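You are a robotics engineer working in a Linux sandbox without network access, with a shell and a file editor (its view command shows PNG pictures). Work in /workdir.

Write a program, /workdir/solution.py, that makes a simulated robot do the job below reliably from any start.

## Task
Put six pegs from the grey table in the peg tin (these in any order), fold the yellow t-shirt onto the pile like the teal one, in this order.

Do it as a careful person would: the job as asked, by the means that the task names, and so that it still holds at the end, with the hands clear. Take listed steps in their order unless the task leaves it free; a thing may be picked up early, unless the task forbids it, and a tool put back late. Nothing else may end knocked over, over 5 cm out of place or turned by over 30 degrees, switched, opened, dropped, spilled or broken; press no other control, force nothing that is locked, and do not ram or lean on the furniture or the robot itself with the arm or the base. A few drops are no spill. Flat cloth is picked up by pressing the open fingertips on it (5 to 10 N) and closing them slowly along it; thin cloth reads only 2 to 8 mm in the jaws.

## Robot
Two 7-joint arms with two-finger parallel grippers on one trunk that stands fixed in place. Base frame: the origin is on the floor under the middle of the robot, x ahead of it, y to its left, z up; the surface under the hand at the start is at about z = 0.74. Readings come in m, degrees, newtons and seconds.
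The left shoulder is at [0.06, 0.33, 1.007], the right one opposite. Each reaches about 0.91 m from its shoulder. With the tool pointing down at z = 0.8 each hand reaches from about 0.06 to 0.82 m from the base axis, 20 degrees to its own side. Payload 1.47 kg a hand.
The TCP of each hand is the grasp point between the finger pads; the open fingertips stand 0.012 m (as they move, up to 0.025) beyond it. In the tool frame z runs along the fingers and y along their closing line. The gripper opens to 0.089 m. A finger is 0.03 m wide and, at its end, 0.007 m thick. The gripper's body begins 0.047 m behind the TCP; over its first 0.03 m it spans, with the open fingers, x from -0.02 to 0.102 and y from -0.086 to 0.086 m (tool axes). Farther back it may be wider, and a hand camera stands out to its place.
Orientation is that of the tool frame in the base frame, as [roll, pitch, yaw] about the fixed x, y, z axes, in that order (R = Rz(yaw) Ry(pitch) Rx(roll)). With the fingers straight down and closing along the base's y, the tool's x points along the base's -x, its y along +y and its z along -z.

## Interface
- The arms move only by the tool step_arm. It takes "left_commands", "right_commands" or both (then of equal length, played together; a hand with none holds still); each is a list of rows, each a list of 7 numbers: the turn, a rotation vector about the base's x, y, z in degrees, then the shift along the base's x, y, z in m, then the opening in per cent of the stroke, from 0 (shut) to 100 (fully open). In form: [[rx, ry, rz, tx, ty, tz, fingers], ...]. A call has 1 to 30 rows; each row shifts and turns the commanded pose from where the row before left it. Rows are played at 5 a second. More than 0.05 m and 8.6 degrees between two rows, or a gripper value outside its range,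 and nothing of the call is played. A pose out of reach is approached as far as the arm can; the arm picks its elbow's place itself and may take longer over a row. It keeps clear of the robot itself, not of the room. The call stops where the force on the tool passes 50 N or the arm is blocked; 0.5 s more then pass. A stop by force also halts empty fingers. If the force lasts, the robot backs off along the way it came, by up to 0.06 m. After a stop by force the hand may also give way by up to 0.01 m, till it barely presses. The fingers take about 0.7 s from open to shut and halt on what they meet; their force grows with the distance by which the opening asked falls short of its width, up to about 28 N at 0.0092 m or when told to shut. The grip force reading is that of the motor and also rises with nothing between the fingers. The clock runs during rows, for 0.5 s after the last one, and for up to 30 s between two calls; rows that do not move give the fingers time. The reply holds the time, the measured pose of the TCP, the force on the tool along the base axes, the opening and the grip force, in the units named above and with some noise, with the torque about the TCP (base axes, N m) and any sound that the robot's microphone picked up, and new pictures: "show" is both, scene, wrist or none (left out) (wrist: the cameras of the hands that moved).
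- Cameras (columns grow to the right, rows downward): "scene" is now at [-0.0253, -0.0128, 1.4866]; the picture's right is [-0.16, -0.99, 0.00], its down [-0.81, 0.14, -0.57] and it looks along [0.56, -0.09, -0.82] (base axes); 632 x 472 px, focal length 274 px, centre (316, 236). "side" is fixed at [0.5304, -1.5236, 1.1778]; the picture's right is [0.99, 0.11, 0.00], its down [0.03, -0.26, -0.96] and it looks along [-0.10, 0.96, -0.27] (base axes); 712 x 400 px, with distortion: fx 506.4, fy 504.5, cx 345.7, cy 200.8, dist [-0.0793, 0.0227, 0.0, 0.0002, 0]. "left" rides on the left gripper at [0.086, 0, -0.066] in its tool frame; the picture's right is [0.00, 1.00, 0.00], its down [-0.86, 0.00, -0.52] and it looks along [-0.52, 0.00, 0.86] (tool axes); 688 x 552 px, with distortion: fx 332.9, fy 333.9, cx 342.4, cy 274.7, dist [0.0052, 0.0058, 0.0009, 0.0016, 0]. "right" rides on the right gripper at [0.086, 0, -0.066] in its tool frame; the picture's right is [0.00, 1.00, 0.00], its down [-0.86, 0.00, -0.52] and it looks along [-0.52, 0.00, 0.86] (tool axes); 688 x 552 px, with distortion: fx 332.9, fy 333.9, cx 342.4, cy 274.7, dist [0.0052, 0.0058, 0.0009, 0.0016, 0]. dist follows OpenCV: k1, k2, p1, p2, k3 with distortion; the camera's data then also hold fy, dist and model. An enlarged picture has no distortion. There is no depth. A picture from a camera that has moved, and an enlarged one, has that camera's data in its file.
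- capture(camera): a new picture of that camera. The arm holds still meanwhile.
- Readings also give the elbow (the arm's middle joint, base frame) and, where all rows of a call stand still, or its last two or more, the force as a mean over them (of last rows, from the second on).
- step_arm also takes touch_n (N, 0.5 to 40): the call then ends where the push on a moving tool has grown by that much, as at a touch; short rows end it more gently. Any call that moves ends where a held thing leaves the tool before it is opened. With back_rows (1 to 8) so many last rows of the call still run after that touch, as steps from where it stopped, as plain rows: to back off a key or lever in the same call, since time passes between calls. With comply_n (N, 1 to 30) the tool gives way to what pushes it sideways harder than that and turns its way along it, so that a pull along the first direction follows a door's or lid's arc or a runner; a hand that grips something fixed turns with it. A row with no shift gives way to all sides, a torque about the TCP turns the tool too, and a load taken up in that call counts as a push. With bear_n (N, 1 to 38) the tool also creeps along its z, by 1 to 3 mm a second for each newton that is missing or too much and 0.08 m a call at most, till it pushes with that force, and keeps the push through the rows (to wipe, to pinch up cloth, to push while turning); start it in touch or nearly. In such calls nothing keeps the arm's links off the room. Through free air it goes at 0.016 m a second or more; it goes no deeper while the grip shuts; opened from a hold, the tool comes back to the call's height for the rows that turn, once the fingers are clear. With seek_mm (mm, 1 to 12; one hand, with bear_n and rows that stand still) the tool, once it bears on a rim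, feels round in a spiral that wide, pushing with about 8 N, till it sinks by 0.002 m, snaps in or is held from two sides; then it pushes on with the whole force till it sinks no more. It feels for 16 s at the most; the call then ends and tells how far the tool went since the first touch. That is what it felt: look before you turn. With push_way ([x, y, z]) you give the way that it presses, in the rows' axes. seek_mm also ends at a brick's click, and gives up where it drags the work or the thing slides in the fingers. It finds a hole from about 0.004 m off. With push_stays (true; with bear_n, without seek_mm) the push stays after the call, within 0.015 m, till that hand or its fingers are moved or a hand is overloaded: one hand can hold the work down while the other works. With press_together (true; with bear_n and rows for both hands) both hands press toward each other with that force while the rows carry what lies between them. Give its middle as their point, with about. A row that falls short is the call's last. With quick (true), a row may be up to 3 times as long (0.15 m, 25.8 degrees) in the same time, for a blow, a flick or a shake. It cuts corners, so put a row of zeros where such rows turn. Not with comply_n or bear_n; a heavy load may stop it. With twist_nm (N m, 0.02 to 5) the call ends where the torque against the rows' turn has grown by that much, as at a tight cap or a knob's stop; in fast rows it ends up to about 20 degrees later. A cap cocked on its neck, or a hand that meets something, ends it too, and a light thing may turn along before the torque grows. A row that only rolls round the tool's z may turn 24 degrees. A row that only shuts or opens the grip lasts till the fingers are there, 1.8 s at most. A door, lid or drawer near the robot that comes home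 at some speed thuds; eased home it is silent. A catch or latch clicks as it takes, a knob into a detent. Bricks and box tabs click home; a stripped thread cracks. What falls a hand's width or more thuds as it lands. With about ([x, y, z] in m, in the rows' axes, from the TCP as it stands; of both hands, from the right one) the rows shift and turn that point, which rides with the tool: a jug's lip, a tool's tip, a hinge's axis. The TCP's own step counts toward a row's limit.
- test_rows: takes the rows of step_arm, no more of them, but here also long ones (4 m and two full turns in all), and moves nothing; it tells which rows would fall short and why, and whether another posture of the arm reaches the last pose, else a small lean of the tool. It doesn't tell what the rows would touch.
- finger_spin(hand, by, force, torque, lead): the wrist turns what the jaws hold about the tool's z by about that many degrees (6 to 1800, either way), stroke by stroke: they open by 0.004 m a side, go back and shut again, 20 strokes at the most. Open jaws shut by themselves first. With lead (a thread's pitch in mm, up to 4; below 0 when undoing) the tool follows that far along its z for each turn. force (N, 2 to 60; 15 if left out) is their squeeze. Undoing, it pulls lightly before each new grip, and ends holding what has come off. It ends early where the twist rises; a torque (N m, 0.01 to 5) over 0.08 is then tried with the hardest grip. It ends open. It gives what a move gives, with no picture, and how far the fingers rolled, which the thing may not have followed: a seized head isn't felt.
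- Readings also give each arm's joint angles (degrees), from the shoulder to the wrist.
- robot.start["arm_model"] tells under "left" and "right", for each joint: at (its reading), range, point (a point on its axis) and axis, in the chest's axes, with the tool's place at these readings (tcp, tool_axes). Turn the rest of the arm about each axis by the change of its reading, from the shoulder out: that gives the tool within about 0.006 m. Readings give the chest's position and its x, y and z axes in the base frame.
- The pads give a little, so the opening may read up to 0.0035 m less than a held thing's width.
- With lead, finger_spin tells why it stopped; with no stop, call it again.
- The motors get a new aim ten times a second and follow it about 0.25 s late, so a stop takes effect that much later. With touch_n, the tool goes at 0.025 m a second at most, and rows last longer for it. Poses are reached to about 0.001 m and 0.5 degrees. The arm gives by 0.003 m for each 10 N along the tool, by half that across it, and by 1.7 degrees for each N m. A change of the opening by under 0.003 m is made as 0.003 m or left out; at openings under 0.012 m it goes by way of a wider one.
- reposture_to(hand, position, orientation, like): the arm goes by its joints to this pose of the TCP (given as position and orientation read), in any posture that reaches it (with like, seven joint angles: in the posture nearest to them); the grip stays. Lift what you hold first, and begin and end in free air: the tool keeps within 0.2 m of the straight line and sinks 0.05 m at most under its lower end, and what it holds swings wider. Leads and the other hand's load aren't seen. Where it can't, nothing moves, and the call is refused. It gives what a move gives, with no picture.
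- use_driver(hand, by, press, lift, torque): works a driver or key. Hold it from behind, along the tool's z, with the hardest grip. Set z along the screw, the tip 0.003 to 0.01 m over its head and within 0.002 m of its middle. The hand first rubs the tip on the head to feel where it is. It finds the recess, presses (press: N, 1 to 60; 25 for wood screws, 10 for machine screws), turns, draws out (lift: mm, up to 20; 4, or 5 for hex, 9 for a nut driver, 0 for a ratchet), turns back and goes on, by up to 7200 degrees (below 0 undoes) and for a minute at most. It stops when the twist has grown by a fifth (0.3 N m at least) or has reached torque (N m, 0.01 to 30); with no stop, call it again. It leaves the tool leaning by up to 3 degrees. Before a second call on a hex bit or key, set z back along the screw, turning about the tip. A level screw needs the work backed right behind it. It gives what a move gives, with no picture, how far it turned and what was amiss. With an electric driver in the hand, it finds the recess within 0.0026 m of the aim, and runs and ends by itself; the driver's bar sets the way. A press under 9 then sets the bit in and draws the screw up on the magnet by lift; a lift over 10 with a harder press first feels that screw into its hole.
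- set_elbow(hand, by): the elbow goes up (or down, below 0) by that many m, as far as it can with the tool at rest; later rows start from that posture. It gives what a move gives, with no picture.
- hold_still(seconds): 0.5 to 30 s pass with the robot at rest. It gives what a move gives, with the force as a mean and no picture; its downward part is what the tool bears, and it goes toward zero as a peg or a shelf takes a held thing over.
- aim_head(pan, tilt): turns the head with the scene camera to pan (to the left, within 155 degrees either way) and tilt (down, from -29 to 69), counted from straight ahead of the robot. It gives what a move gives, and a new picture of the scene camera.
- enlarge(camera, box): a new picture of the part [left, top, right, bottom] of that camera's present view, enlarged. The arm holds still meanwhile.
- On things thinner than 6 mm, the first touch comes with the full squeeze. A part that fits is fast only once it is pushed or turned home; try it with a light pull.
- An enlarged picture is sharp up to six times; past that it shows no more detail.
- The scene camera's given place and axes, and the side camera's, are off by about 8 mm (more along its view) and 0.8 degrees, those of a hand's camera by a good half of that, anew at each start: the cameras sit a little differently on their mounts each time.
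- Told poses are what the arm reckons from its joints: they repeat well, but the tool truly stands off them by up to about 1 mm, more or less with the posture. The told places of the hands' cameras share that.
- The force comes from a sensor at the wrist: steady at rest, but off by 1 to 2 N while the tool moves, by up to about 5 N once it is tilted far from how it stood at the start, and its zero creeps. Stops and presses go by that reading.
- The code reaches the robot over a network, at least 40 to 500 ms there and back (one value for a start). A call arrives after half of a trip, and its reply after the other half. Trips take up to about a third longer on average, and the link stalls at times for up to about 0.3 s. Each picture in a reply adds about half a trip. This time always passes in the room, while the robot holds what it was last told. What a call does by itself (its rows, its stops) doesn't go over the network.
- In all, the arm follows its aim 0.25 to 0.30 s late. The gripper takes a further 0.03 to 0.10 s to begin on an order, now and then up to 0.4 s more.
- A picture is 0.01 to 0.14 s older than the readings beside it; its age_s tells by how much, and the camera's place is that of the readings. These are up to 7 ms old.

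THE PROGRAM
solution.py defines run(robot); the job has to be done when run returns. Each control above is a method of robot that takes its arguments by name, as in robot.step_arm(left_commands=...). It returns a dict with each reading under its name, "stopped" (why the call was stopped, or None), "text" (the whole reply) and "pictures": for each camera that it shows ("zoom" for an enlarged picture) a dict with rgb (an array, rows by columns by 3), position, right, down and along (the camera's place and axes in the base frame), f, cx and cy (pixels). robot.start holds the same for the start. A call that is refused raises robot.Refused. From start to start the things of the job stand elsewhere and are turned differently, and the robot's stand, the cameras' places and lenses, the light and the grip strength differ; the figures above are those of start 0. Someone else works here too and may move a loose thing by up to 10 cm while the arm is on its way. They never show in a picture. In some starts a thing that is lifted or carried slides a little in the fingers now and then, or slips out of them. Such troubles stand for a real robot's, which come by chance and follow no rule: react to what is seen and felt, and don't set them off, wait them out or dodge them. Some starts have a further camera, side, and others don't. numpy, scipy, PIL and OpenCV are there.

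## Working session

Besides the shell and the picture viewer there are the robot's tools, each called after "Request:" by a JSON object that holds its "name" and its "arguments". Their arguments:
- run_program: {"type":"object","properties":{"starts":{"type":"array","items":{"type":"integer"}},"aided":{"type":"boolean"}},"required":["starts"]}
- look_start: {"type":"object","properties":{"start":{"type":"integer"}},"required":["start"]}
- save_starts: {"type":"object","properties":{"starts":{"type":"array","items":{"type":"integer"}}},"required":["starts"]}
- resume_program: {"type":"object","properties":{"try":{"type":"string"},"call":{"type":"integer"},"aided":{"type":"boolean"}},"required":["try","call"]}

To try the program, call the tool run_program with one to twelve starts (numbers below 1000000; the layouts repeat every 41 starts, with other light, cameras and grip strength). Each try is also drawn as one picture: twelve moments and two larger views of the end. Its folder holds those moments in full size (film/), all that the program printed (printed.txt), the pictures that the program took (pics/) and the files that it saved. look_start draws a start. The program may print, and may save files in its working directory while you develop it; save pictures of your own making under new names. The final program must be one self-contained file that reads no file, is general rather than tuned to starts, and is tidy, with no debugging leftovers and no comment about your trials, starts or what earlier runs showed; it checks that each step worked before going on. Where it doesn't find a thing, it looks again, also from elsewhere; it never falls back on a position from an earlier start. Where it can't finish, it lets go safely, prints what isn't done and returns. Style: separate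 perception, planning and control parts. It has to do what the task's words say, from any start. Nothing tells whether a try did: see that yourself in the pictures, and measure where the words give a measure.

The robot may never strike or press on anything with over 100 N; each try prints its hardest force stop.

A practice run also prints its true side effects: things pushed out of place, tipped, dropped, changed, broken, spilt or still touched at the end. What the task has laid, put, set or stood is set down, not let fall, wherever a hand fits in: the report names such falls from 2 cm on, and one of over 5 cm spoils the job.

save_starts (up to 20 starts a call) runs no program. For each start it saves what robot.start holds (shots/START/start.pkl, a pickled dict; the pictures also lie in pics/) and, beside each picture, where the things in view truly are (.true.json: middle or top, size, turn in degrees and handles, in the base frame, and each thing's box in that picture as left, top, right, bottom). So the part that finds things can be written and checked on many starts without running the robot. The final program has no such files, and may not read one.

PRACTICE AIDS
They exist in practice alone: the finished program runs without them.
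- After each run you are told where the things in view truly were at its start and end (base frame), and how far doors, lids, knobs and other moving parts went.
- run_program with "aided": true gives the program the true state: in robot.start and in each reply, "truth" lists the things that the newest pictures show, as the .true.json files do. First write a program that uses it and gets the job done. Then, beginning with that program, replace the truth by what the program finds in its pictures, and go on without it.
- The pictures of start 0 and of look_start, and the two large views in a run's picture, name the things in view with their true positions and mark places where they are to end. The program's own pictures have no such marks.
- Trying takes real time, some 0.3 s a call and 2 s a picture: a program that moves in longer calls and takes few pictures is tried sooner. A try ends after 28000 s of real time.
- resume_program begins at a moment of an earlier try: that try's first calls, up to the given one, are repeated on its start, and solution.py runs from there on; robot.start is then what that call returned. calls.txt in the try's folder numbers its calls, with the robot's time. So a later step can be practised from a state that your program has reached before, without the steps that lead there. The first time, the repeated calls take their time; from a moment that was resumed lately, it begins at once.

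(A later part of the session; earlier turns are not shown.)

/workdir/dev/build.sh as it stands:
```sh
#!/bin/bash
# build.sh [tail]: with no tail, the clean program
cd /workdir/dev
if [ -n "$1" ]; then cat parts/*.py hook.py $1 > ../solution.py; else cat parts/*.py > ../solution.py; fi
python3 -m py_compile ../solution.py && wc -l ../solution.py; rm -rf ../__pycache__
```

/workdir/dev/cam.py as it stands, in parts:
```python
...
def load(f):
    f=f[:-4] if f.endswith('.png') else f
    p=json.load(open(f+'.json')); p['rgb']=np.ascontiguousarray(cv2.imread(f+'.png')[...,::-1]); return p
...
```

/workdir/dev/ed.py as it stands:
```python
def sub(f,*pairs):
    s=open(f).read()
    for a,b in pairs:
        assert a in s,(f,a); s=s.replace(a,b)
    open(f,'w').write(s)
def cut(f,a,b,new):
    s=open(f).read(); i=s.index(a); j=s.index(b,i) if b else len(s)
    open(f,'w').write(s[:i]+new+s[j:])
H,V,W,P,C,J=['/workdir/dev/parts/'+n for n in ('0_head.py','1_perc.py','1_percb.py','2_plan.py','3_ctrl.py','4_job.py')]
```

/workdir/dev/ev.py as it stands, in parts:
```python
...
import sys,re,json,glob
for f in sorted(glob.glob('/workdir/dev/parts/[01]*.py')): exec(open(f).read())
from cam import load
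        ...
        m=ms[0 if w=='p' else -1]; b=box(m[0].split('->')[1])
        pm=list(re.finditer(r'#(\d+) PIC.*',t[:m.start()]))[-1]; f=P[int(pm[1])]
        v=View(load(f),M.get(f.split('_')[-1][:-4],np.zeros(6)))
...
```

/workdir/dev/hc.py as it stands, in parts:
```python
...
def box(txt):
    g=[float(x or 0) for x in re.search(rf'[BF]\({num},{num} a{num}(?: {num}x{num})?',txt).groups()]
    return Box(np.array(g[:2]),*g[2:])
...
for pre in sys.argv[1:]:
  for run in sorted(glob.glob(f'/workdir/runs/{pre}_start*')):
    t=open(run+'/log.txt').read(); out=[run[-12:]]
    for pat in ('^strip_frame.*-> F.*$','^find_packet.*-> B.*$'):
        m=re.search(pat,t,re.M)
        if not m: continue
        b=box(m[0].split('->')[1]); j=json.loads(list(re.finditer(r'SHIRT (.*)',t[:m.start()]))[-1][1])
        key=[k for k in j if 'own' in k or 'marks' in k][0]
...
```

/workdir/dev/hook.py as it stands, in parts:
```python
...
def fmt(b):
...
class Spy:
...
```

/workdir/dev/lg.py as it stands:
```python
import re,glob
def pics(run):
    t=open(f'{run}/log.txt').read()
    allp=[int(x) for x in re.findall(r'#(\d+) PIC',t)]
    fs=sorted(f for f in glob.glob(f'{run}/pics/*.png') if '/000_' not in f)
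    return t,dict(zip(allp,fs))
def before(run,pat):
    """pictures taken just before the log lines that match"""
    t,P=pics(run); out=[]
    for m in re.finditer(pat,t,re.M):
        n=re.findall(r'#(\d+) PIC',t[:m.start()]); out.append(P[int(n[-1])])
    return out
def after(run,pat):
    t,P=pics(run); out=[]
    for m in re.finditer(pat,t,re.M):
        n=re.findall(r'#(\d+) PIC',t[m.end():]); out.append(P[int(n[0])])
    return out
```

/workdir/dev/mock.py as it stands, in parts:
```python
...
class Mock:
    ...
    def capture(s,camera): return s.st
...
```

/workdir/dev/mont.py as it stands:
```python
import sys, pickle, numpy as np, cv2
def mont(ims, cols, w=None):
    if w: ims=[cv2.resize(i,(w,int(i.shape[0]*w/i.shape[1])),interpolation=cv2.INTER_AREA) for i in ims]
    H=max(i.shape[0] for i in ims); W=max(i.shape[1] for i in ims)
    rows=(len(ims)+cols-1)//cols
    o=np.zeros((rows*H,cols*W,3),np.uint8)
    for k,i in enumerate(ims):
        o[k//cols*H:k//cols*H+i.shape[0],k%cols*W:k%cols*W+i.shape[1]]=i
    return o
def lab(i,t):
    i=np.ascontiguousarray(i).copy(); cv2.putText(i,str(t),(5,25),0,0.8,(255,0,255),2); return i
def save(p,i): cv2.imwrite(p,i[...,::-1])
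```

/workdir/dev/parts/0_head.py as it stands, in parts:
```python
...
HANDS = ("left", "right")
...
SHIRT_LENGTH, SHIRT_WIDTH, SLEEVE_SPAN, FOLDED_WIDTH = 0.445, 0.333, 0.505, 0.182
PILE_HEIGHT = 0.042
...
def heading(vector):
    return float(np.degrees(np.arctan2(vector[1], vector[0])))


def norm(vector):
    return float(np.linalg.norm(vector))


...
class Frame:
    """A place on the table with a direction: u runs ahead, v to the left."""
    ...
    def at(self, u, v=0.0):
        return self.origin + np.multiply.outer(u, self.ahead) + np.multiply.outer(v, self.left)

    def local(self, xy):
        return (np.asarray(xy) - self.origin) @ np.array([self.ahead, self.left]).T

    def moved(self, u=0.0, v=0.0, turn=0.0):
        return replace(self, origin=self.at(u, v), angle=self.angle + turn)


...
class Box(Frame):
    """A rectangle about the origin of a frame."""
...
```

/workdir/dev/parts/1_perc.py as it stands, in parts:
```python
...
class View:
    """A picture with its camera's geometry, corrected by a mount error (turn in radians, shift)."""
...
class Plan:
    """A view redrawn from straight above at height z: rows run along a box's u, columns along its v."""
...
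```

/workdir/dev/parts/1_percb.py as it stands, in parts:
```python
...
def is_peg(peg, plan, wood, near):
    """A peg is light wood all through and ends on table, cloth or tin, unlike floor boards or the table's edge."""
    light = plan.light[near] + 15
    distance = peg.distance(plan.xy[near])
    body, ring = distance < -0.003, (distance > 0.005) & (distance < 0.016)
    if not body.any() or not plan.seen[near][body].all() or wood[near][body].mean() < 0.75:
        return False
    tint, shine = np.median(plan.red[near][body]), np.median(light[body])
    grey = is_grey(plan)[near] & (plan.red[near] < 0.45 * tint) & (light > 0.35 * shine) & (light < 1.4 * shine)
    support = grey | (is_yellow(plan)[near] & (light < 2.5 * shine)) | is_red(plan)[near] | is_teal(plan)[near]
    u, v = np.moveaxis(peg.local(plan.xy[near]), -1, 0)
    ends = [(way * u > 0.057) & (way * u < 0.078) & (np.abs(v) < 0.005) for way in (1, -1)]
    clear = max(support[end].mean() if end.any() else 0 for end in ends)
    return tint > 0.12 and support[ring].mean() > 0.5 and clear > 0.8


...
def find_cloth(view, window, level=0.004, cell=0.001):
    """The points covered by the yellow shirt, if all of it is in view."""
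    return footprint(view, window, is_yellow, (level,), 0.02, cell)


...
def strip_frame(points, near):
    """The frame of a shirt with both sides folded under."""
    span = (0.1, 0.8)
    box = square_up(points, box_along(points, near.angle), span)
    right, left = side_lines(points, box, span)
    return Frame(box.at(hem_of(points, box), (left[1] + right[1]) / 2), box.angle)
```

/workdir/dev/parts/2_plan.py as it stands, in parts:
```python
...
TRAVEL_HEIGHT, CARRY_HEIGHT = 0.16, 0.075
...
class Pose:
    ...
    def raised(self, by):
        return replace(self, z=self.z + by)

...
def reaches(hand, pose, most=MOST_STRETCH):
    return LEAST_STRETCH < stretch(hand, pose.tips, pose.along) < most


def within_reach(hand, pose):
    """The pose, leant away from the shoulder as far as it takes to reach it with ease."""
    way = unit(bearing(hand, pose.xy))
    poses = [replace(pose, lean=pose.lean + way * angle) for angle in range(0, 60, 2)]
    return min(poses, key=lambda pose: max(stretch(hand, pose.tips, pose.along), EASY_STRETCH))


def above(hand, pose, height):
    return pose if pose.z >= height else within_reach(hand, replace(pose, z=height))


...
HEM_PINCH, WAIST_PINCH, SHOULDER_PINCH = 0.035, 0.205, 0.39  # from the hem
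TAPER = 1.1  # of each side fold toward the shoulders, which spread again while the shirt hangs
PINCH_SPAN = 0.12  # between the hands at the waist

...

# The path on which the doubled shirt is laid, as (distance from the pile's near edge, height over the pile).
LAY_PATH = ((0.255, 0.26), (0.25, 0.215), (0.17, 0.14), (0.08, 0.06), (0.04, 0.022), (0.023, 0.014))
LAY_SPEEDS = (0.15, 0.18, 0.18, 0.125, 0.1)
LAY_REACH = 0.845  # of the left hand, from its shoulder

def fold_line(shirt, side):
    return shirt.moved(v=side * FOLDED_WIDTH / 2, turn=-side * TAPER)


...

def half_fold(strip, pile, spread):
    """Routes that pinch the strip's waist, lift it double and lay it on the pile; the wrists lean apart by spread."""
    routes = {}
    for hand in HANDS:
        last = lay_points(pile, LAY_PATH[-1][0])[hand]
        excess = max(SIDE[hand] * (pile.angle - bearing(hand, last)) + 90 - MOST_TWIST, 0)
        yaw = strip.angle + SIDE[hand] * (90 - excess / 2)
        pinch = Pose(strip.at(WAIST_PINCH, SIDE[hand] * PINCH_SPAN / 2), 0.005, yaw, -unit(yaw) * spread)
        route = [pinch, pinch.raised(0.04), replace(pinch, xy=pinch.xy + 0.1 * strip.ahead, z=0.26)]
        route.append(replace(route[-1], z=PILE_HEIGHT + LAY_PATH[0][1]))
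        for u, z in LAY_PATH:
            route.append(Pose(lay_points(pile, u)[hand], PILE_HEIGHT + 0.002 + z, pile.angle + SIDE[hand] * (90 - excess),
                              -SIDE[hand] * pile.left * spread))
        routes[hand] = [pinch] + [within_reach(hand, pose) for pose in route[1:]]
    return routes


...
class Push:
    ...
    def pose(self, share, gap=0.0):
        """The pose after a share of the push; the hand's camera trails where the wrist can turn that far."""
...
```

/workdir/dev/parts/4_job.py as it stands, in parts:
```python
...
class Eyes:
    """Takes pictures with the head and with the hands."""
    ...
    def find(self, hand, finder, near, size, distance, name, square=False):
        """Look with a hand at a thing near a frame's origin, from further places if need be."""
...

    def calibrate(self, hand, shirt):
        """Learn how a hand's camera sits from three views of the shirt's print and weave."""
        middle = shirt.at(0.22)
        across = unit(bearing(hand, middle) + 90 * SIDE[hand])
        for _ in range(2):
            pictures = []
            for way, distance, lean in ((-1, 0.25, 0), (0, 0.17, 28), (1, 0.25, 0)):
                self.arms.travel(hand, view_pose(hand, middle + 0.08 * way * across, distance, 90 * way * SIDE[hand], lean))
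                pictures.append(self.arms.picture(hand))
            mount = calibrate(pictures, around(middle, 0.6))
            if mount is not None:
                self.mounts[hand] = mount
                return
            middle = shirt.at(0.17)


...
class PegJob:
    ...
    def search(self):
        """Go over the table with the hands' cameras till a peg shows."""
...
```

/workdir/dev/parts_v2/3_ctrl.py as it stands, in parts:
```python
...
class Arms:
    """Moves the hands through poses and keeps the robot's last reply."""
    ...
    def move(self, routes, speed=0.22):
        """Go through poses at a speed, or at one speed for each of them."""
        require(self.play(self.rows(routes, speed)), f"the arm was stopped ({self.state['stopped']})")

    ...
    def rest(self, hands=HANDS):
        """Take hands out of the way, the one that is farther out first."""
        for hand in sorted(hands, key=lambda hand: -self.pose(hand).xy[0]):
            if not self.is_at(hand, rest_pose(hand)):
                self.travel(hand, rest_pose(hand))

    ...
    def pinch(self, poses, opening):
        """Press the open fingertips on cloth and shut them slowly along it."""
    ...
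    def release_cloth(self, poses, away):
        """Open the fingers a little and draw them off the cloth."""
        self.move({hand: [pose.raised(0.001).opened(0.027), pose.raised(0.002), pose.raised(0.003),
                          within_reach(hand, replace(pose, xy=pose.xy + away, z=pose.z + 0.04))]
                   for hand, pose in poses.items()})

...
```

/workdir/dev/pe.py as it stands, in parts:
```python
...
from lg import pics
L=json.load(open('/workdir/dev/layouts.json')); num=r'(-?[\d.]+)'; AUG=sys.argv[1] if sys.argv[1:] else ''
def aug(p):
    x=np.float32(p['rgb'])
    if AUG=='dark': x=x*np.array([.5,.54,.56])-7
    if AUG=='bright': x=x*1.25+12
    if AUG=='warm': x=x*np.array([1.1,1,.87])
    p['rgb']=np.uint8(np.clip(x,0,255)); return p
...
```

View /workdir/dev/m0.png

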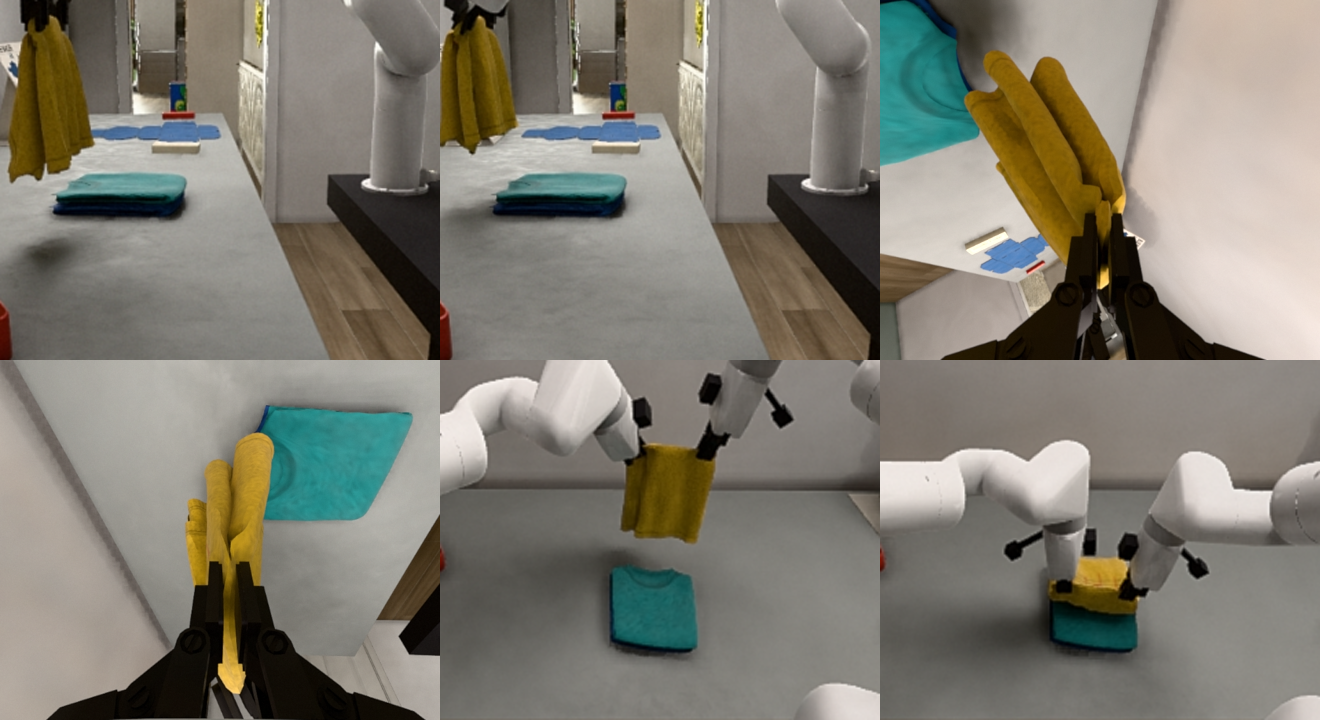

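```bash
cd /workdir/dev; cat > x3.py <<'EOF'

def hemlog(tag, robot, fr, cam="scene"):
    out = robot.r.capture(camera=cam)
    t = out.get("truth") or []
    t = t["things"] if isinstance(t, dict) else t
    j = [x for x in t if x["name"] == "yellow t-shirt"]
    if not j: print(tag, "no truth"); return
    c = np.array(j[0]["own_corners"][:2] + [j[0]["neck"]])
    print(tag, str(np.round(1000 * np.column_stack([fr.local(c[:, :2]), c[:, 2] - .74])).astype(int).tolist()).replace(" ", ""), end=" ")
def run(robot):
    robot = Spy(robot)
    arms = Arms(robot); arms.asked = {"left": 0.0, "right": 0.0}
    pile, strip = Box(np.array(PILE[:2]), PILE[2], .214, .177), Frame(np.array(STRIP[:2]), STRIP[2])
    globals()["LAY_PATH"] = LAY
    routes = half_fold(strip, pile, 8)
    def mid(): return Frame((arms.pose("left").xy + arms.pose("right").xy) / 2, heading(arms.pose("left").xy - arms.pose("right").xy) - 90)
    lift = {h: [within_reach(h, replace(r[0], xy=r[0].xy + u * strip.ahead, z=z)) for u, z in LIFT] for h, r in routes.items()}
    arms.move(lift, LIFT_SPEED)
    hemlog("lift", robot, mid())
    arms.move({h: r[4:5] for h, r in routes.items()}, CARRY_SPEED)
    hemlog("carried", robot, mid())
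    arms.move({h: r[5:] for h, r in routes.items()}, LSPEED)
    hemlog("laid", robot, mid())
    arms.release_cloth({hand: route[-1] for hand, route in routes.items()}, -0.02 * pile.ahead)
    arms.move({hand: [above(hand, arms.pose(hand), TRAVEL_HEIGHT)] for hand in HANDS})
    arms.rest(["left"])
    b = Eyes(robot, arms).find("right", find_packet, pile, 0.5, 0.3, "folded shirt", square=True)
    print(fmt(b))
PILE, STRIP = (0.574, -0.223, -7.3), (0.348, -0.022, -3.1)
LIFT, LIFT_SPEED, CARRY_SPEED = ((0, .045), (.1, .26), (.1, .302)), 0.22, 0.22
LAY, LSPEED = LAY_PATH, LAY_SPEEDS
EOF
cp x3.py x3b.py; cat >> x3.py <<'EOF'
LIFT = ((0, .045), (.1, .14), (.19, .17), (.19, .302))
LAY = ((0.255, 0.26), (0.25, 0.215), (0.15, 0.175), (0.07, 0.11), (0.03, 0.04), (0.023, 0.014))
EOF
./build.sh x3.py
```

```text
1445 ../solution.py
```

Request:
{"name": "resume_program", "arguments": {"try": "015_start222", "call": 232, "aided": true}}

```text
start 222: the program ran to its end; ended at 458 s after 13 calls; force stops 0; side effects: tee pile was pushed out of place; picture: runs/017_start222/film.png
truly, at the start (base frame, m): peg middle [0.414, -0.478, 0.748], turned 164.0 degrees; peg tin top [0.726, 0.335, 0.744], turned 120.0 degrees; peg middle [0.462, 0.277, 0.748], turned -38.0 degrees; peg middle [0.405, -0.64, 0.748], turned 66.0 degrees; peg middle [0.469, -0.251, 0.748], turned 15.0 degrees; peg middle [0.46, 0.449, 0.748], turned -131.0 degrees; peg middle [0.663, 0.477, 0.748], turned -17.0 degrees; yellow t-shirt middle [0.576, -0.055, 0.742], its own corners (two of the hem, then the upper outer ends) [[0.344, 0.112, 0.742], [0.345, -0.221, 0.742], [0.691, -0.307, 0.743], [0.691, 0.198, 0.743]], the middle of its top edge [0.779, -0.055, 0.742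], 100% lying open; peg tin middle [0.726, 0.335, 0.765], turned 120.0 degrees; folded teal t-shirt middle [0.643, -0.473, 0.771], turned -95.0 degrees
truly, at the end (base frame, m): peg middle [0.725, 0.391, 0.752], turned 1.0 degrees; peg tin top [0.726, 0.335, 0.744], turned 120.0 degrees; peg middle [0.728, 0.28, 0.752], turned -179.0 degrees; peg middle [0.727, 0.346, 0.752], turned 2.0 degrees; peg middle [0.726, 0.361, 0.752], turned 2.0 degrees; peg middle [0.73, 0.299, 0.752], turned -179.0 degrees; peg middle [0.73, 0.316, 0.752], turned -179.0 degrees; yellow t-shirt middle [0.555, -0.221, 0.797], its own corners (two of the hem, then the upper outer ends) [[0.651, -0.184, 0.789], [0.615, -0.305, 0.784], [0.619, -0.188, 0.803], [0.59, -0.256, 0.799]], the middle of its top edge [0.679, -0.226, 0.783], 28% lying open; folded teal t-shirt middle [0.577, -0.236, 0.771], turned -98.0 degrees; folded blue t-shirt middle [0.586, -0.241, 0.75], turned -98.0 degrees
lift [[-16,44,105],[-16,-48,107],[39,8,101]] carried [[3,28,113],[-14,-66,114],[52,-8,117]] laid [[163,48,50],[143,-75,46],[197,9,43]] B(0.575,-0.235 a-11.1 0.236x0.186)
```

```bash
cd /workdir/dev; cp x3b.py x3.py; cat >> x3.py <<'EOF'
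LIFT = ((0, .045), (.12, .12), (.22, .13), (.24, .18), (.22, .302))
LAY = ((0.255, 0.26), (0.25, 0.215), (0.15, 0.175), (0.07, 0.11), (0.03, 0.04), (0.023, 0.014))
CARRY_SPEED = 0.08
EOF
./build.sh x3.py
```

```text
1446 ../solution.py
```

Request:
{"name": "resume_program", "arguments": {"try": "015_start222", "call": 232, "aided": true}}

```text
start 222: the program ran to its end; ended at 464 s after 13 calls; force stops 0; side effects: tee pile was pushed out of place; picture: runs/018_start222/film.png
truly, at the start (base frame, m): peg middle [0.414, -0.478, 0.748], turned 164.0 degrees; peg tin top [0.726, 0.335, 0.744], turned 120.0 degrees; peg middle [0.462, 0.277, 0.748], turned -38.0 degrees; peg middle [0.405, -0.64, 0.748], turned 66.0 degrees; peg middle [0.469, -0.251, 0.748], turned 15.0 degrees; peg middle [0.46, 0.449, 0.748], turned -131.0 degrees; peg middle [0.663, 0.477, 0.748], turned -17.0 degrees; yellow t-shirt middle [0.576, -0.055, 0.742], its own corners (two of the hem, then the upper outer ends) [[0.344, 0.112, 0.742], [0.345, -0.221, 0.742], [0.691, -0.307, 0.743], [0.691, 0.198, 0.743]], the middle of its top edge [0.779, -0.055, 0.742], 100% lying open; peg tin middle [0.726, 0.335, 0.765], turned 120.0 degrees; folded teal t-shirt middle [0.643, -0.473, 0.771], turned -95.0 degrees
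truly, at the end (base frame, m): peg middle [0.725, 0.391, 0.752], turned 1.0 degrees; peg tin top [0.726, 0.335, 0.744], turned 120.0 degrees; peg middle [0.728, 0.28, 0.752], turned -179.0 degrees; peg middle [0.727, 0.346, 0.752], turned 2.0 degrees; peg middle [0.726, 0.361, 0.752], turned 2.0 degrees; peg middle [0.73, 0.299, 0.752], turned -179.0 degrees; peg middle [0.73, 0.316, 0.752], turned -179.0 degrees; yellow t-shirt middle [0.554, -0.219, 0.797], its own corners (two of the hem, then the upper outer ends) [[0.647, -0.19, 0.79], [0.611, -0.296, 0.784], [0.616, -0.18, 0.801], [0.586, -0.255, 0.799]], the middle of its top edge [0.677, -0.219, 0.783], 28% lying open; folded teal t-shirt middle [0.577, -0.236, 0.771], turned -98.0 degrees; folded blue t-shirt middle [0.586, -0.241, 0.75], turned -98.0 degrees
lift [[2,40,102],[-4,-42,106],[43,17,101]] carried [[2,34,114],[-16,-51,116],[39,14,113]] laid [[159,43,51],[137,-67,45],[193,18,43]] B(0.575,-0.232 a-10.4 0.232x0.185)
```

```bash
cd /workdir/dev; cat > lastpic.py <<'EOF'
"""lastpic.py runs...: plan of the last hand picture, around the teal's true place"""
import sys,re,json,glob
for f in sorted(glob.glob('/workdir/dev/parts/[01]*.py')): exec(open(f).read())
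from cam import load
from mont import *
ims=[]; num=r'(-?[\d.]+)'
for r in sys.argv[1:]:
    run=glob.glob(f'/workdir/runs/{r}*')[0]; f=sorted(glob.glob(run+'/pics/*_right.png'))[-1]
    t=open(run+'/log.txt').read(); q=list(re.finditer(rf'teal t-shirt \[{num}, {num}, \S+ {num}',t))[-1]
    b=Box(np.array([float(q[1]),float(q[2])]),float(q[3])+90,0.229,0.189); win=replace(b,length=.3,width=.28)
    pl=Plan(View(load(f)),win,0.058,0.001); im=pl.rgb.copy()
    cv2.polylines(im,[np.int32(((win.local(b.corners)+win.size/2)/pl.cell)[:,::-1].round())],True,(0,255,255),1)
    ims.append(lab(im[::-1,::-1],r[:3]))
save('m0.png',mont(ims,4))
EOF
python3 lastpic.py 017 018
```

```text
(no output)
```

View /workdir/dev/m0.png

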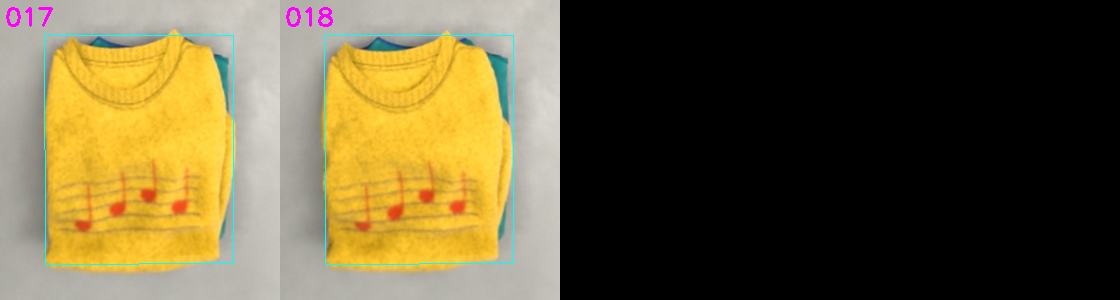

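```bash
cd /workdir/dev; cat > sc.py <<'EOF'
"""sc.py runs: strip statistics: edges at stations, true marks in the strip frame"""
import sys,re,json,glob
for f in sorted(glob.glob('/workdir/dev/parts/[01]*.py')): exec(open(f).read())
from cam import load
from lg import pics
num=r'(-?[\d.]+)'
def box(txt):
    g=[float(x or 0) for x in re.search(rf'[BF]\({num},{num} a{num}(?: {num}x{num})?',txt).groups()]
    return Box(np.array(g[:2]),*g[2:])
mm=lambda a:str(np.round(1000*np.array(a)).astype(int).tolist()).replace(' ','')
A=[]
for pre in sys.argv[1:]:
  for run in sorted(glob.glob(f'/workdir/runs/{pre}_start*')):
    t,P=pics(run); m=re.search('^strip_frame.*-> F.*$',t,re.M)
    if not m: continue
    b=box(m[0].split('->')[1]); j=json.loads(list(re.finditer(r'SHIRT (.*)',t[:m.start()]))[-1][1])
    mounts=[np.array(eval(l.split('-> ')[-1])) for l in t.split('\n') if l.startswith('calibrate') and not l.endswith('None')]
    M=dict(zip(('right','left'),mounts)); f=P[int(list(re.finditer(r'#(\d+) PIC.*',t[:m.start()]))[-1][1])]
    pts=find_cloth(View(load(f),M[f.split('_')[-1][:-4]]),Box(b.at(.22),b.angle,.75,.75)); u,v=b.local(pts).T
    e=[(v[abs(u-s)<.003].max(),v[abs(u-s)<.003].min()) for s in (.02,.11,.205,.3,.39)]
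    c=b.local(np.array(j['own_corners']+[j['neck']])[:,:2])
    row=[*np.array(e)[:,0],*np.array(e)[:,1],*c[:,1],u.max()]; A.append(row)
    print(run[-3:],'L',mm(row[:5]),'R',mm(row[5:10]),'hem',mm(row[10:12]),'slv',mm(row[12:14]),'neck,len',mm(row[14:]))
row=np.mean(A,axis=0); print('avg L',mm(row[:5]),'R',mm(row[5:10]),'hem',mm(row[10:12]),'slv',mm(row[12:14]),'neck,len',mm(row[14:]))
EOF
OMP_NUM_THREADS=1 python3 sc.py 014 015 2>&1 | tail -24
```

```text
168 L [86,83,82,83,82] R [-87,-83,-83,-81,-83] hem [22,-33] slv [38,-72] neck,len [3,446]
175 L [87,86,83,82,80] R [-87,-85,-84,-81,-78] hem [26,-38] slv [-11,37] neck,len [0,443]
176 L [88,83,81,79,79] R [-84,-83,-81,-79,-76] hem [23,-42] slv [43,-28] neck,len [12,444]
179 L [84,82,81,80,81] R [-83,-83,-81,-80,-76] hem [28,-34] slv [32,-46] neck,len [16,440]
180 L [88,83,81,80,83] R [-84,-83,-81,-79,-76] hem [31,-27] slv [50,-69] neck,len [8,442]
184 L [88,84,78,79,81] R [-86,-83,-81,-77,-75] hem [34,-21] slv [20,-28] neck,len [5,442]
186 L [93,84,80,75,74] R [-88,-85,-79,-77,-76] hem [31,-39] slv [33,-29] neck,len [0,440]
187 L [86,80,79,79,84] R [-80,-80,-80,-77,-71] hem [25,-29] slv [18,-15] neck,len [1,443]
190 L [85,79,78,76,81] R [-81,-80,-78,-76,-72] hem [22,-17] slv [15,-4] neck,len [1,440]
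192 L [90,83,81,80,80] R [-79,-84,-83,-81,-77] hem [26,-30] slv [27,-52] neck,len [-1,445]
196 L [87,88,83,81,80] R [-90,-85,-83,-79,-74] hem [29,-32] slv [-4,-14] neck,len [-2,442]
201 L [90,90,87,87,89] R [-88,-89,-88,-86,-86] hem [33,-27] slv [12,69] neck,len [8,439]
212 L [88,82,79,80,82] R [-81,-81,-80,-77,-77] hem [23,-32] slv [29,-24] neck,len [0,447]
214 L [86,84,80,80,79] R [-83,-84,-82,-79,-74] hem [24,-32] slv [-6,62] neck,len [5,443]
217 L [92,83,79,77,78] R [-85,-84,-80,-78,-75] hem [29,-35] slv [22,1] neck,len [-1,442]
221 L [88,84,81,78,80] R [-89,-85,-80,-79,-76] hem [29,-42] slv [44,-62] neck,len [9,440]
222 L [87,84,81,82,84] R [-84,-84,-83,-81,-79] hem [26,-26] slv [39,-27] neck,len [11,446]
225 L [86,81,79,78,77] R [-81,-81,-81,-78,-74] hem [27,-31] slv [24,-15] neck,len [6,444]
228 L [85,80,78,78,78] R [-83,-81,-79,-78,-76] hem [25,-41] slv [3,4] neck,len [-3,440]
231 L [87,83,81,82,89] R [-85,-83,-83,-82,-76] hem [36,-48] slv [-23,-40] neck,len [18,441]
237 L [86,80,78,77,79] R [-82,-81,-80,-77,-76] hem [28,-26] slv [18,12] neck,len [-4,435]
avg L [87,83,80,80,81] R [-84,-83,-81,-79,-76] hem [27,-32] slv [20,-16] neck,len [4,442]
```

```bash
cd /workdir/dev; OMP_NUM_THREADS=1 python3 ev.py 015 p 5 212 214 217 221 222 225 228 231 237 2>&1 | cut -c1-60
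```

```text
212 p over near,far,right,left [6, 6, -17, 16] corners [[-11
214 p over near,far,right,left [6, -6, -13, 8] corners [[-11
217 p over near,far,right,left [9, -3, -18, 8] corners [[-11
221 p over near,far,right,left [0, 4, -16, 23] corners [[-10
222 p over near,far,right,left [0, 3, 11, 11] corners [[-105
225 p over near,far,right,left [6, 3, 6, 8] corners [[-110, 
228 p over near,far,right,left [7, -7, -14, 14] corners [[-1
231 p over near,far,right,left [8, -3, -14, 23] corners [[-1
237 p over near,far,right,left [0, 1, -16, 15] corners [[-99
```

View /workdir/dev/m0.png

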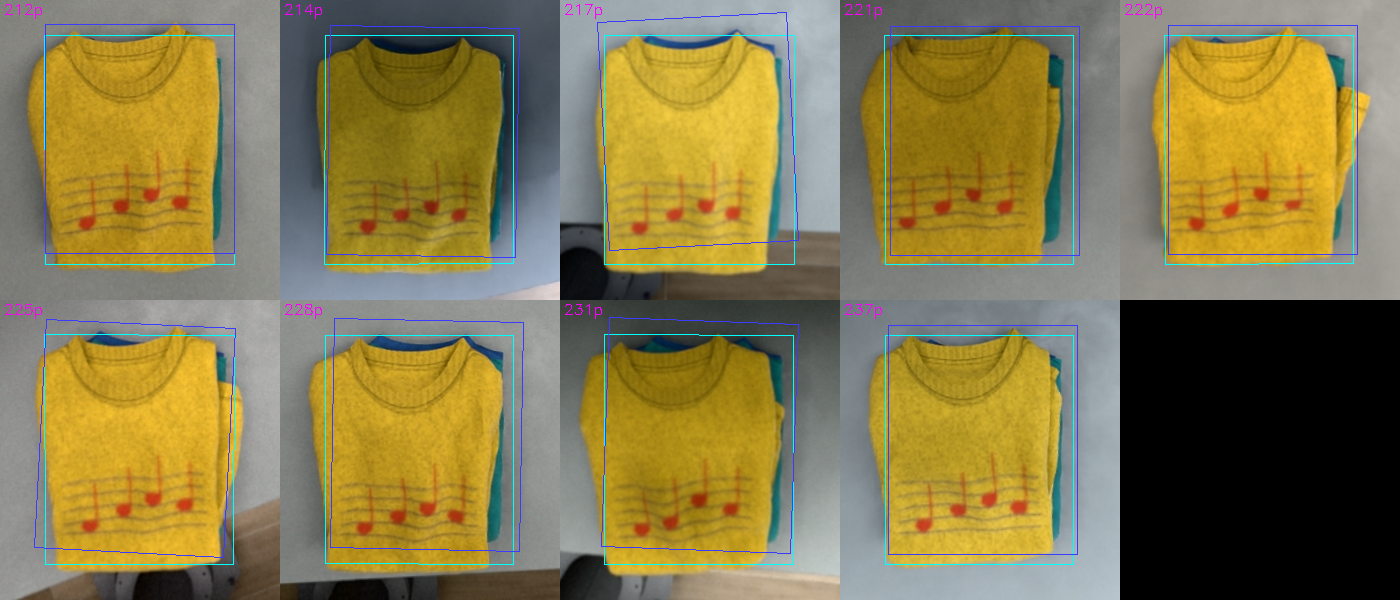

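```bash
cd /workdir/dev; cp x3b.py x3.py; cat >> x3.py <<'EOF'
LIFT = ((0, .045), (.12, .12), (.22, .13), (.24, .18), (.22, .302))
LAY = ((0.255, 0.26), (0.25, 0.235), (0.14, 0.2), (0.07, 0.14), (0.03, 0.06), (0.023, 0.014))
CARRY_SPEED = 0.08
LSPEED = (0.1, 0.22, 0.22, 0.22, 0.15)
EOF
./build.sh x3.py
```

```text
1447 ../solution.py
```

Request:
{"name": "resume_program", "arguments": {"try": "015_start222", "call": 232, "aided": true}}

```text
start 222: the program ran to its end; ended at 463 s after 13 calls; force stops 0; side effects: tee pile was pushed out of place; picture: runs/019_start222/film.png
truly, at the start (base frame, m): peg middle [0.414, -0.478, 0.748], turned 164.0 degrees; peg tin top [0.726, 0.335, 0.744], turned 120.0 degrees; peg middle [0.462, 0.277, 0.748], turned -38.0 degrees; peg middle [0.405, -0.64, 0.748], turned 66.0 degrees; peg middle [0.469, -0.251, 0.748], turned 15.0 degrees; peg middle [0.46, 0.449, 0.748], turned -131.0 degrees; peg middle [0.663, 0.477, 0.748], turned -17.0 degrees; yellow t-shirt middle [0.576, -0.055, 0.742], its own corners (two of the hem, then the upper outer ends) [[0.344, 0.112, 0.742], [0.345, -0.221, 0.742], [0.691, -0.307, 0.743], [0.691, 0.198, 0.743]], the middle of its top edge [0.779, -0.055, 0.742], 100% lying open; peg tin middle [0.726, 0.335, 0.765], turned 120.0 degrees; folded teal t-shirt middle [0.643, -0.473, 0.771], turned -95.0 degrees
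truly, at the end (base frame, m): peg middle [0.725, 0.391, 0.752], turned 1.0 degrees; peg tin top [0.726, 0.335, 0.744], turned 120.0 degrees; peg middle [0.728, 0.28, 0.752], turned -179.0 degrees; peg middle [0.727, 0.346, 0.752], turned 2.0 degrees; peg middle [0.726, 0.361, 0.752], turned 2.0 degrees; peg middle [0.73, 0.299, 0.752], turned -179.0 degrees; peg middle [0.73, 0.316, 0.752], turned -179.0 degrees; yellow t-shirt middle [0.503, -0.21, 0.785], its own corners (two of the hem, then the upper outer ends) [[0.599, -0.168, 0.788], [0.551, -0.303, 0.791], [0.569, -0.171, 0.795], [0.528, -0.242, 0.787]], the middle of its top edge [0.631, -0.207, 0.783], 28% lying open; folded teal t-shirt middle [0.577, -0.236, 0.771], turned -98.0 degrees; folded blue t-shirt middle [0.586, -0.241, 0.75], turned -98.0 degrees
lift [[2,40,102],[-4,-42,106],[43,17,101]] carried [[2,34,114],[-16,-51,116],[39,14,113]] laid [[109,58,48],[81,-81,50],[146,24,43]] B(0.540,-0.230 a-6.5 0.213x0.194)
```

```bash
cd /workdir/dev; cp x3b.py x3.py; cat >> x3.py <<'EOF'
LIFT = ((0, .045), (.12, .12), (.22, .13), (.24, .18), (.22, .302))
LAY = ((0.255, 0.26), (0.25, 0.215), (0.15, 0.175), (0.07, 0.11), (0.03, 0.04), (0.023, 0.014))
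CARRY_SPEED = 0.08
LSPEED = (0.06,)
EOF
./build.sh x3.py
```

```text
1447 ../solution.py
```

Request:
{"name": "resume_program", "arguments": {"try": "015_start222", "call": 232, "aided": true}}

```text
start 222: the program ran to its end; ended at 469 s after 14 calls; force stops 0; side effects: tee pile was pushed out of place; picture: runs/020_start222/film.png
truly, at the start (base frame, m): peg middle [0.414, -0.478, 0.748], turned 164.0 degrees; peg tin top [0.726, 0.335, 0.744], turned 120.0 degrees; peg middle [0.462, 0.277, 0.748], turned -38.0 degrees; peg middle [0.405, -0.64, 0.748], turned 66.0 degrees; peg middle [0.469, -0.251, 0.748], turned 15.0 degrees; peg middle [0.46, 0.449, 0.748], turned -131.0 degrees; peg middle [0.663, 0.477, 0.748], turned -17.0 degrees; yellow t-shirt middle [0.576, -0.055, 0.742], its own corners (two of the hem, then the upper outer ends) [[0.344, 0.112, 0.742], [0.345, -0.221, 0.742], [0.691, -0.307, 0.743], [0.691, 0.198, 0.743]], the middle of its top edge [0.779, -0.055, 0.742], 100% lying open; peg tin middle [0.726, 0.335, 0.765], turned 120.0 degrees; folded teal t-shirt middle [0.643, -0.473, 0.771], turned -95.0 degrees
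truly, at the end (base frame, m): peg middle [0.725, 0.391, 0.752], turned 1.0 degrees; peg tin top [0.726, 0.335, 0.744], turned 120.0 degrees; peg middle [0.728, 0.28, 0.752], turned -179.0 degrees; peg middle [0.727, 0.346, 0.752], turned 2.0 degrees; peg middle [0.726, 0.361, 0.752], turned 2.0 degrees; peg middle [0.73, 0.299, 0.752], turned -179.0 degrees; peg middle [0.73, 0.316, 0.752], turned -179.0 degrees; yellow t-shirt middle [0.551, -0.219, 0.796], its own corners (two of the hem, then the upper outer ends) [[0.647, -0.183, 0.789], [0.604, -0.303, 0.79], [0.615, -0.178, 0.809], [0.579, -0.252, 0.791]], the middle of its top edge [0.678, -0.215, 0.783], 29% lying open; folded teal t-shirt middle [0.577, -0.236, 0.771], turned -98.0 degrees; folded blue t-shirt middle [0.586, -0.241, 0.75], turned -98.0 degrees
lift [[2,40,102],[-4,-42,106],[43,17,101]] carried [[2,34,114],[-16,-51,116],[39,14,113]] laid [[159,49,50],[130,-75,50],[193,21,43]] B(0.574,-0.234 a-11.3 0.237x0.194)
```

```bash
cd /workdir/dev; cat pe.py
```

```text
"""pe.py [aug]: recall and false finds of find_pegs over the pictures of earlier runs"""
import sys,re,glob,json
from multiprocessing import Pool
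for f in sorted(glob.glob('/workdir/dev/parts/[012]*.py')): exec(open(f).read())
from cam import load
from lg import pics
L=json.load(open('/workdir/dev/layouts.json')); num=r'(-?[\d.]+)'; AUG=sys.argv[1] if sys.argv[1:] else ''
def aug(p):
    x=np.float32(p['rgb'])
    if AUG=='dark': x=x*np.array([.5,.54,.56])-7
    if AUG=='bright': x=x*1.25+12
    if AUG=='warm': x=x*np.array([1.1,1,.87])
    p['rgb']=np.uint8(np.clip(x,0,255)); return p
def one(run):
    t,P=pics(run); T=L[str(int(run.split('start')[1])%41)]; tp=np.array(T['pegs']); q=re.findall(rf'^find_tin.*-> B\({num},{num} a{num}',t,re.M); tin=Box(np.array(q[-1][:2],float),float(q[-1][2]),.2,.2) if q else None; sh=T['shirt'][0]-.232
    ms=list(re.finditer(rf'^find_pegs \[B\({num},{num} a{num} {num}x{num}\)\] -> (.*)',t,re.M)); first=t.find('\nloose_pegs'); got=np.zeros(6,bool); out=[]; n=0
    for m in ms:
        g=list(map(float,m.groups()[:5])); w=Box(np.array(g[:2]),*g[2:]); f=P[int(re.findall(r'#(\d+) PIC',t[:m.start()])[-1])]
        zoom='zoom' in f; q=re.search(rf'^find_shirt.*-> F\({num},{num} a{num}',t,re.M); fr=Frame(np.array(q.groups()[:2],float),float(q[3])) if zoom else Frame(np.array([sh,T['shirt'][1]]),0); pegs=find_pegs(View(aug(load(f))),w,fr)
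        for p in pegs:
            e=np.linalg.norm(tp[:,:2]-p.origin,axis=1)+(np.abs(wrap(tp[:,2]-p.angle,180))>15)
            if e.min()<.06: got[e.argmin()]|=m.start()<first
            elif tin.distance(p.origin)>0 and p.origin[0]>sh-.04 and (zoom or norm(p.origin-w.origin)>.03): out.append(('FP',f[14:],p.origin.round(2).tolist(),round(p.angle)))
        if w.length==.4:
            n+=1
            if not any(norm(p.origin-w.origin)<.05 for p in pegs): out.append(('NOCLOSE',f[14:],w.origin.tolist()))
    if first>0: out+=[('MISS',run[14:],tp[i].tolist()) for i in np.flatnonzero(~got)]
    return out,n,first>0
if __name__=='__main__':
    with Pool(2) as p: R=p.map(one,sorted(glob.glob('/workdir/runs/01[0-9]_start*')+glob.glob('/workdir/runs/02[0-9]_start*')),1)
    A=[x for r in R for x in r[0]]
    print(AUG,'runs',sum(r[2] for r in R),'close',sum(r[1] for r in R),{k:sum(x[0]==k for x in A) for k in ('MISS','NOCLOSE','FP')})
    from mont import *
    ims=[]
    for x in [x for x in A if x[0]=='FP'][:24]:
        im=Plan(View(aug(load('/workdir/runs/'+x[1]))),Box(np.array(x[2]),0,.2,.2),.008,.00125).rgb[::-1,::-1].copy(); cv2.putText(im,x[1].split('start')[1][:-4].replace('/pics/',' '),(2,12),0,.4,(255,0,255),1); ims.append(im)
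    if ims and len(sys.argv)<3: save('m0.png',mont(ims,8))
    if len(sys.argv)<3:
        for x in [x for x in A if x[0]=='MISS']: print(*x)
```

```bash
cd /workdir/dev; export OMP_NUM_THREADS=1; sed -e "s/'\/workdir\/runs\/01\[0-9\]_start\*')+glob.glob('\/workdir\/runs\/02\[0-9\]_start\*')/'\/workdir\/runs\/01[0-5]_start*')/" pe.py > pe2.py
python3 - <<'EOF'
s=open('/workdir/dev/pe2.py').read()
s=s.replace("        for p in pegs:\n","        for p in pegs:\n            pl=Plan(View(aug(load(f))),replace(p,length=.08,width=.008),.008); br=int(np.median(pl.light))\n")
s=s.replace("if e.min()<.06: got[e.argmin()]|=m.start()<first","if e.min()<.06: got[e.argmin()]|=m.start()<first; out.append(('TP',br,f[14:]))")
s=s.replace("round(p.angle)))","br))")
s+="    print(sorted(x[1:] for x in A if x[0]=='TP')[:8]); print(sorted((x[3],x[1][4:]) for x in A if x[0]=='FP')[:10])\n"
open('/workdir/dev/pe2.py','w').write(s)
EOF
time python3 pe2.py none q 2>&1 | tail -5
```

```text
none runs 47 close 404 {'MISS': 6, 'NOCLOSE': 22, 'FP': 11}
[(52, '015_start218/pics/204_left.png'), (57, '015_start218/pics/207_left.png'), (58, '015_start218/pics/043_zoom.png'), (58, '015_start218/pics/192_zoom.png'), (60, '011_start105/pics/048_left.png'), (62, '015_start214/pics/082_left.png'), (64, '014_start175/pics/049_left.png'), (66, '014_start168/pics/198_left.png')]
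[(11, 'start192/pics/049_zoom.png'), (11, 'start192/pics/214_zoom.png'), (46, 'start218/pics/050_left.png'), (89, 'start214/pics/082_left.png'), (99, 'start175/pics/191_zoom.png'), (148, 'start119/pics/058_left.png'), (153, 'start180/pics/060_left.png'), (193, 'start149/pics/188_zoom.png'), (199, 'start83/pics/119_left.png'), (201, 'start83/pics/155_zoom.png')]
real	0m56.315s
user	1m47.304s
sys	0m1.767s
```

```bash
cd /workdir/dev; cat > e9.py <<'EOF'
from ed import *
sub(W,('return tint > 0.12 and support','return tint > 0.12 and shine > 40 and support'))
sub(P,('''TAPER = 1.1  # of each side fold toward the shoulders, which spread again while the shirt hangs
''','''FOLD_LINES = {1: (0.091, -0.3), -1: (-0.0865, -0.9)}  # for each side: v at the hem and the line's turn
'''),
('''    return shirt.moved(v=side * FOLDED_WIDTH / 2, turn=-side * TAPER)
''','''    return shirt.moved(0.0, *FOLD_LINES[side])
'''),
('''# The path on which the doubled shirt is laid, as (distance from the pile's near edge, height over the pile).
LAY_PATH = ((0.255, 0.26), (0.25, 0.215), (0.17, 0.14), (0.08, 0.06), (0.04, 0.022), (0.023, 0.014))
LAY_SPEEDS = (0.15, 0.18, 0.18, 0.125, 0.1)
''','''# The path that doubles the strip, as (share of the way toward the collar, height). The two halves meet
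# before they leave the table, so that the sides cannot spring open between them.
LIFT_PATH = ((0.0, 0.045), (0.5, 0.12), (0.92, 0.13), (1.0, 0.18), (0.92, 0.302))

# The path on which the doubled shirt is laid, as (distance from the pile's near edge, height over the pile).
LAY_PATH = ((0.255, 0.26), (0.25, 0.215), (0.15, 0.175), (0.07, 0.11), (0.03, 0.04), (0.023, 0.014))
HALF_FOLD_SPEEDS = (*[0.22] * len(LIFT_PATH), 0.08, 0.15, 0.18, 0.18, 0.125, 0.1)
'''),
('''def half_fold(strip, pile, spread):
    """Routes that pinch the strip's waist, lift it double and lay it on the pile; the wrists lean apart by spread."""
''','''def half_fold(strip, pile, spread, way):
    """Routes that pinch the strip's waist, take it some way toward the collar, lift it double and lay it on the pile.

    The wrists lean apart by spread.
    """
'''),
('''        route = [pinch, pinch.raised(0.04), replace(pinch, xy=pinch.xy + 0.1 * strip.ahead, z=0.26)]
        route.append(replace(route[-1], z=PILE_HEIGHT + LAY_PATH[0][1]))
''','''        route = [replace(pinch, xy=pinch.xy + share * way * strip.ahead, z=z) for share, z in LIFT_PATH]
'''),
('''        routes[hand] = [pinch] + [within_reach(hand, pose) for pose in route[1:]]
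''','''        routes[hand] = [pinch] + [within_reach(hand, pose) for pose in route]
'''))
EOF
python3 e9.py; cat > t9.py <<'EOF'
import json,glob
for f in sorted(glob.glob('/workdir/dev/parts/[012]*.py')): exec(open(f).read())
L=json.load(open('layouts.json'))
for k,T in sorted(L.items(),key=lambda x:int(x[0])):
    s=Frame(np.array([T['shirt'][0]-.232,T['shirt'][1]+.03]),-2)
    pile=Box(s.at(.2,-.22),0,.2,.2); o=[]
    for way in (.24,.2,.16):
        r=half_fold(s,pile,8,way); o.append([(int(max(norm(p.lean) for p in r[h][1:6])),int(all(reaches(h,p) for p in r[h][1:6]))) for h in HANDS])
    print(k,s.origin.round(2),str(o).replace(' ',''),end=' | ' if int(k)%2==0 else '\n')
EOF
python3 t9.py
```

```text
0 [ 0.34 -0.02] [[(29,1),(23,1)],[(24,1),(18,1)],[(16,1),(11,1)]] | 1 [0.34 0.08] [[(23,1),(30,1)],[(17,1),(24,1)],[(11,1),(19,1)]]
2 [0.39 0.12] [[(30,1),(46,1)],[(22,1),(38,1)],[(17,1),(30,1)]] | 3 [0.34 0.02] [[(25,1),(26,1)],[(20,1),(20,1)],[(14,1),(15,1)]]
4 [ 0.29 -0.02] [[(20,1),(14,1)],[(15,1),(10,1)],[(10,1),(8,1)]] | 5 [0.34 0.03] [[(25,1),(26,1)],[(18,1),(20,1)],[(13,1),(15,1)]]
6 [0.4  0.14] [[(30,1),(48,1)],[(24,1),(40,1)],[(17,1),(32,1)]] | 7 [ 0.29 -0.08] [[(24,1),(12,1)],[(19,1),(8,1)],[(13,1),(8,1)]]
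8 [ 0.39 -0.08] [[(43,1),(31,1)],[(36,1),(23,1)],[(30,1),(18,1)]] | 9 [0.34 0.02] [[(25,1),(26,1)],[(20,1),(20,1)],[(14,1),(15,1)]]
10 [0.28 0.04] [[(16,1),(17,1)],[(10,1),(12,1)],[(8,1),(8,1)]] | 11 [0.24 0.08] [[(8,1),(13,1)],[(8,1),(9,1)],[(8,1),(8,1)]]
12 [ 0.44 -0.08] [[(61,1),(40,1)],[(47,1),(33,1)],[(39,1),(25,1)]] | 13 [0.29 0.02] [[(18,1),(18,1)],[(13,1),(13,1)],[(8,1),(9,1)]]
14 [0.39 0.02] [[(35,1),(35,1)],[(29,1),(30,1)],[(21,1),(22,1)]] | 15 [0.39 0.12] [[(30,1),(46,1)],[(22,1),(38,1)],[(17,1),(30,1)]]
16 [0.3  0.05] [[(18,1),(20,1)],[(12,1),(15,1)],[(8,1),(10,1)]] | 17 [ 0.34 -0.02] [[(29,1),(23,1)],[(24,1),(18,1)],[(16,1),(11,1)]]
18 [0.24 0.08] [[(8,1),(13,1)],[(8,1),(9,1)],[(8,1),(8,1)]] | 19 [0.24 0.08] [[(8,1),(13,1)],[(8,1),(9,1)],[(8,1),(8,1)]]
20 [0.44 0.08] [[(42,1),(53,1)],[(34,1),(44,1)],[(28,1),(36,1)]] | 21 [0.24 0.19] [[(8,1),(23,1)],[(8,1),(18,1)],[(8,1),(14,1)]]
22 [0.44 0.12] [[(40,1),(62,1)],[(32,1),(48,1)],[(26,1),(40,1)]] | 23 [ 0.44 -0.02] [[(53,1),(43,1)],[(41,1),(35,1)],[(33,1),(27,1)]]
24 [0.24 0.08] [[(8,1),(13,1)],[(8,1),(9,1)],[(8,1),(8,1)]] | 25 [ 0.32 -0.02] [[(26,1),(20,1)],[(18,1),(14,1)],[(13,1),(8,1)]]
26 [ 0.44 -0.02] [[(53,1),(43,1)],[(41,1),(35,1)],[(33,1),(27,1)]] | 27 [ 0.39 -0.02] [[(39,1),(33,1)],[(31,1),(25,1)],[(26,1),(20,1)]]
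28 [ 0.29 -0.08] [[(24,1),(12,1)],[(19,1),(8,1)],[(13,1),(8,1)]] | 29 [0.24 0.08] [[(8,1),(13,1)],[(8,1),(9,1)],[(8,1),(8,1)]]
30 [ 0.39 -0.08] [[(43,1),(31,1)],[(36,1),(23,1)],[(30,1),(18,1)]] | 31 [0.28 0.14] [[(10,1),(25,1)],[(8,1),(19,1)],[(8,1),(16,1)]]
32 [0.29 0.02] [[(18,1),(18,1)],[(13,1),(13,1)],[(8,1),(9,1)]] | 33 [0.34 0.12] [[(21,1),(34,1)],[(15,1),(29,1)],[(9,1),(23,1)]]
34 [0.39 0.09] [[(30,1),(40,1)],[(23,1),(32,1)],[(17,1),(26,1)]] | 35 [0.39 0.12] [[(30,1),(46,1)],[(22,1),(38,1)],[(17,1),(30,1)]]
36 [ 0.39 -0.02] [[(39,1),(33,1)],[(31,1),(25,1)],[(26,1),(20,1)]] | 37 [0.39 0.02] [[(35,1),(35,1)],[(29,1),(30,1)],[(21,1),(22,1)]]
38 [ 0.42 -0.01] [[(43,1),(39,1)],[(35,1),(31,1)],[(29,1),(25,1)]] | 39 [0.34 0.12] [[(21,1),(34,1)],[(15,1),(29,1)],[(9,1),(23,1)]]
40 [0.24 0.08] [[(8,1),(13,1)],[(8,1),(9,1)],[(8,1),(8,1)]] | 
```

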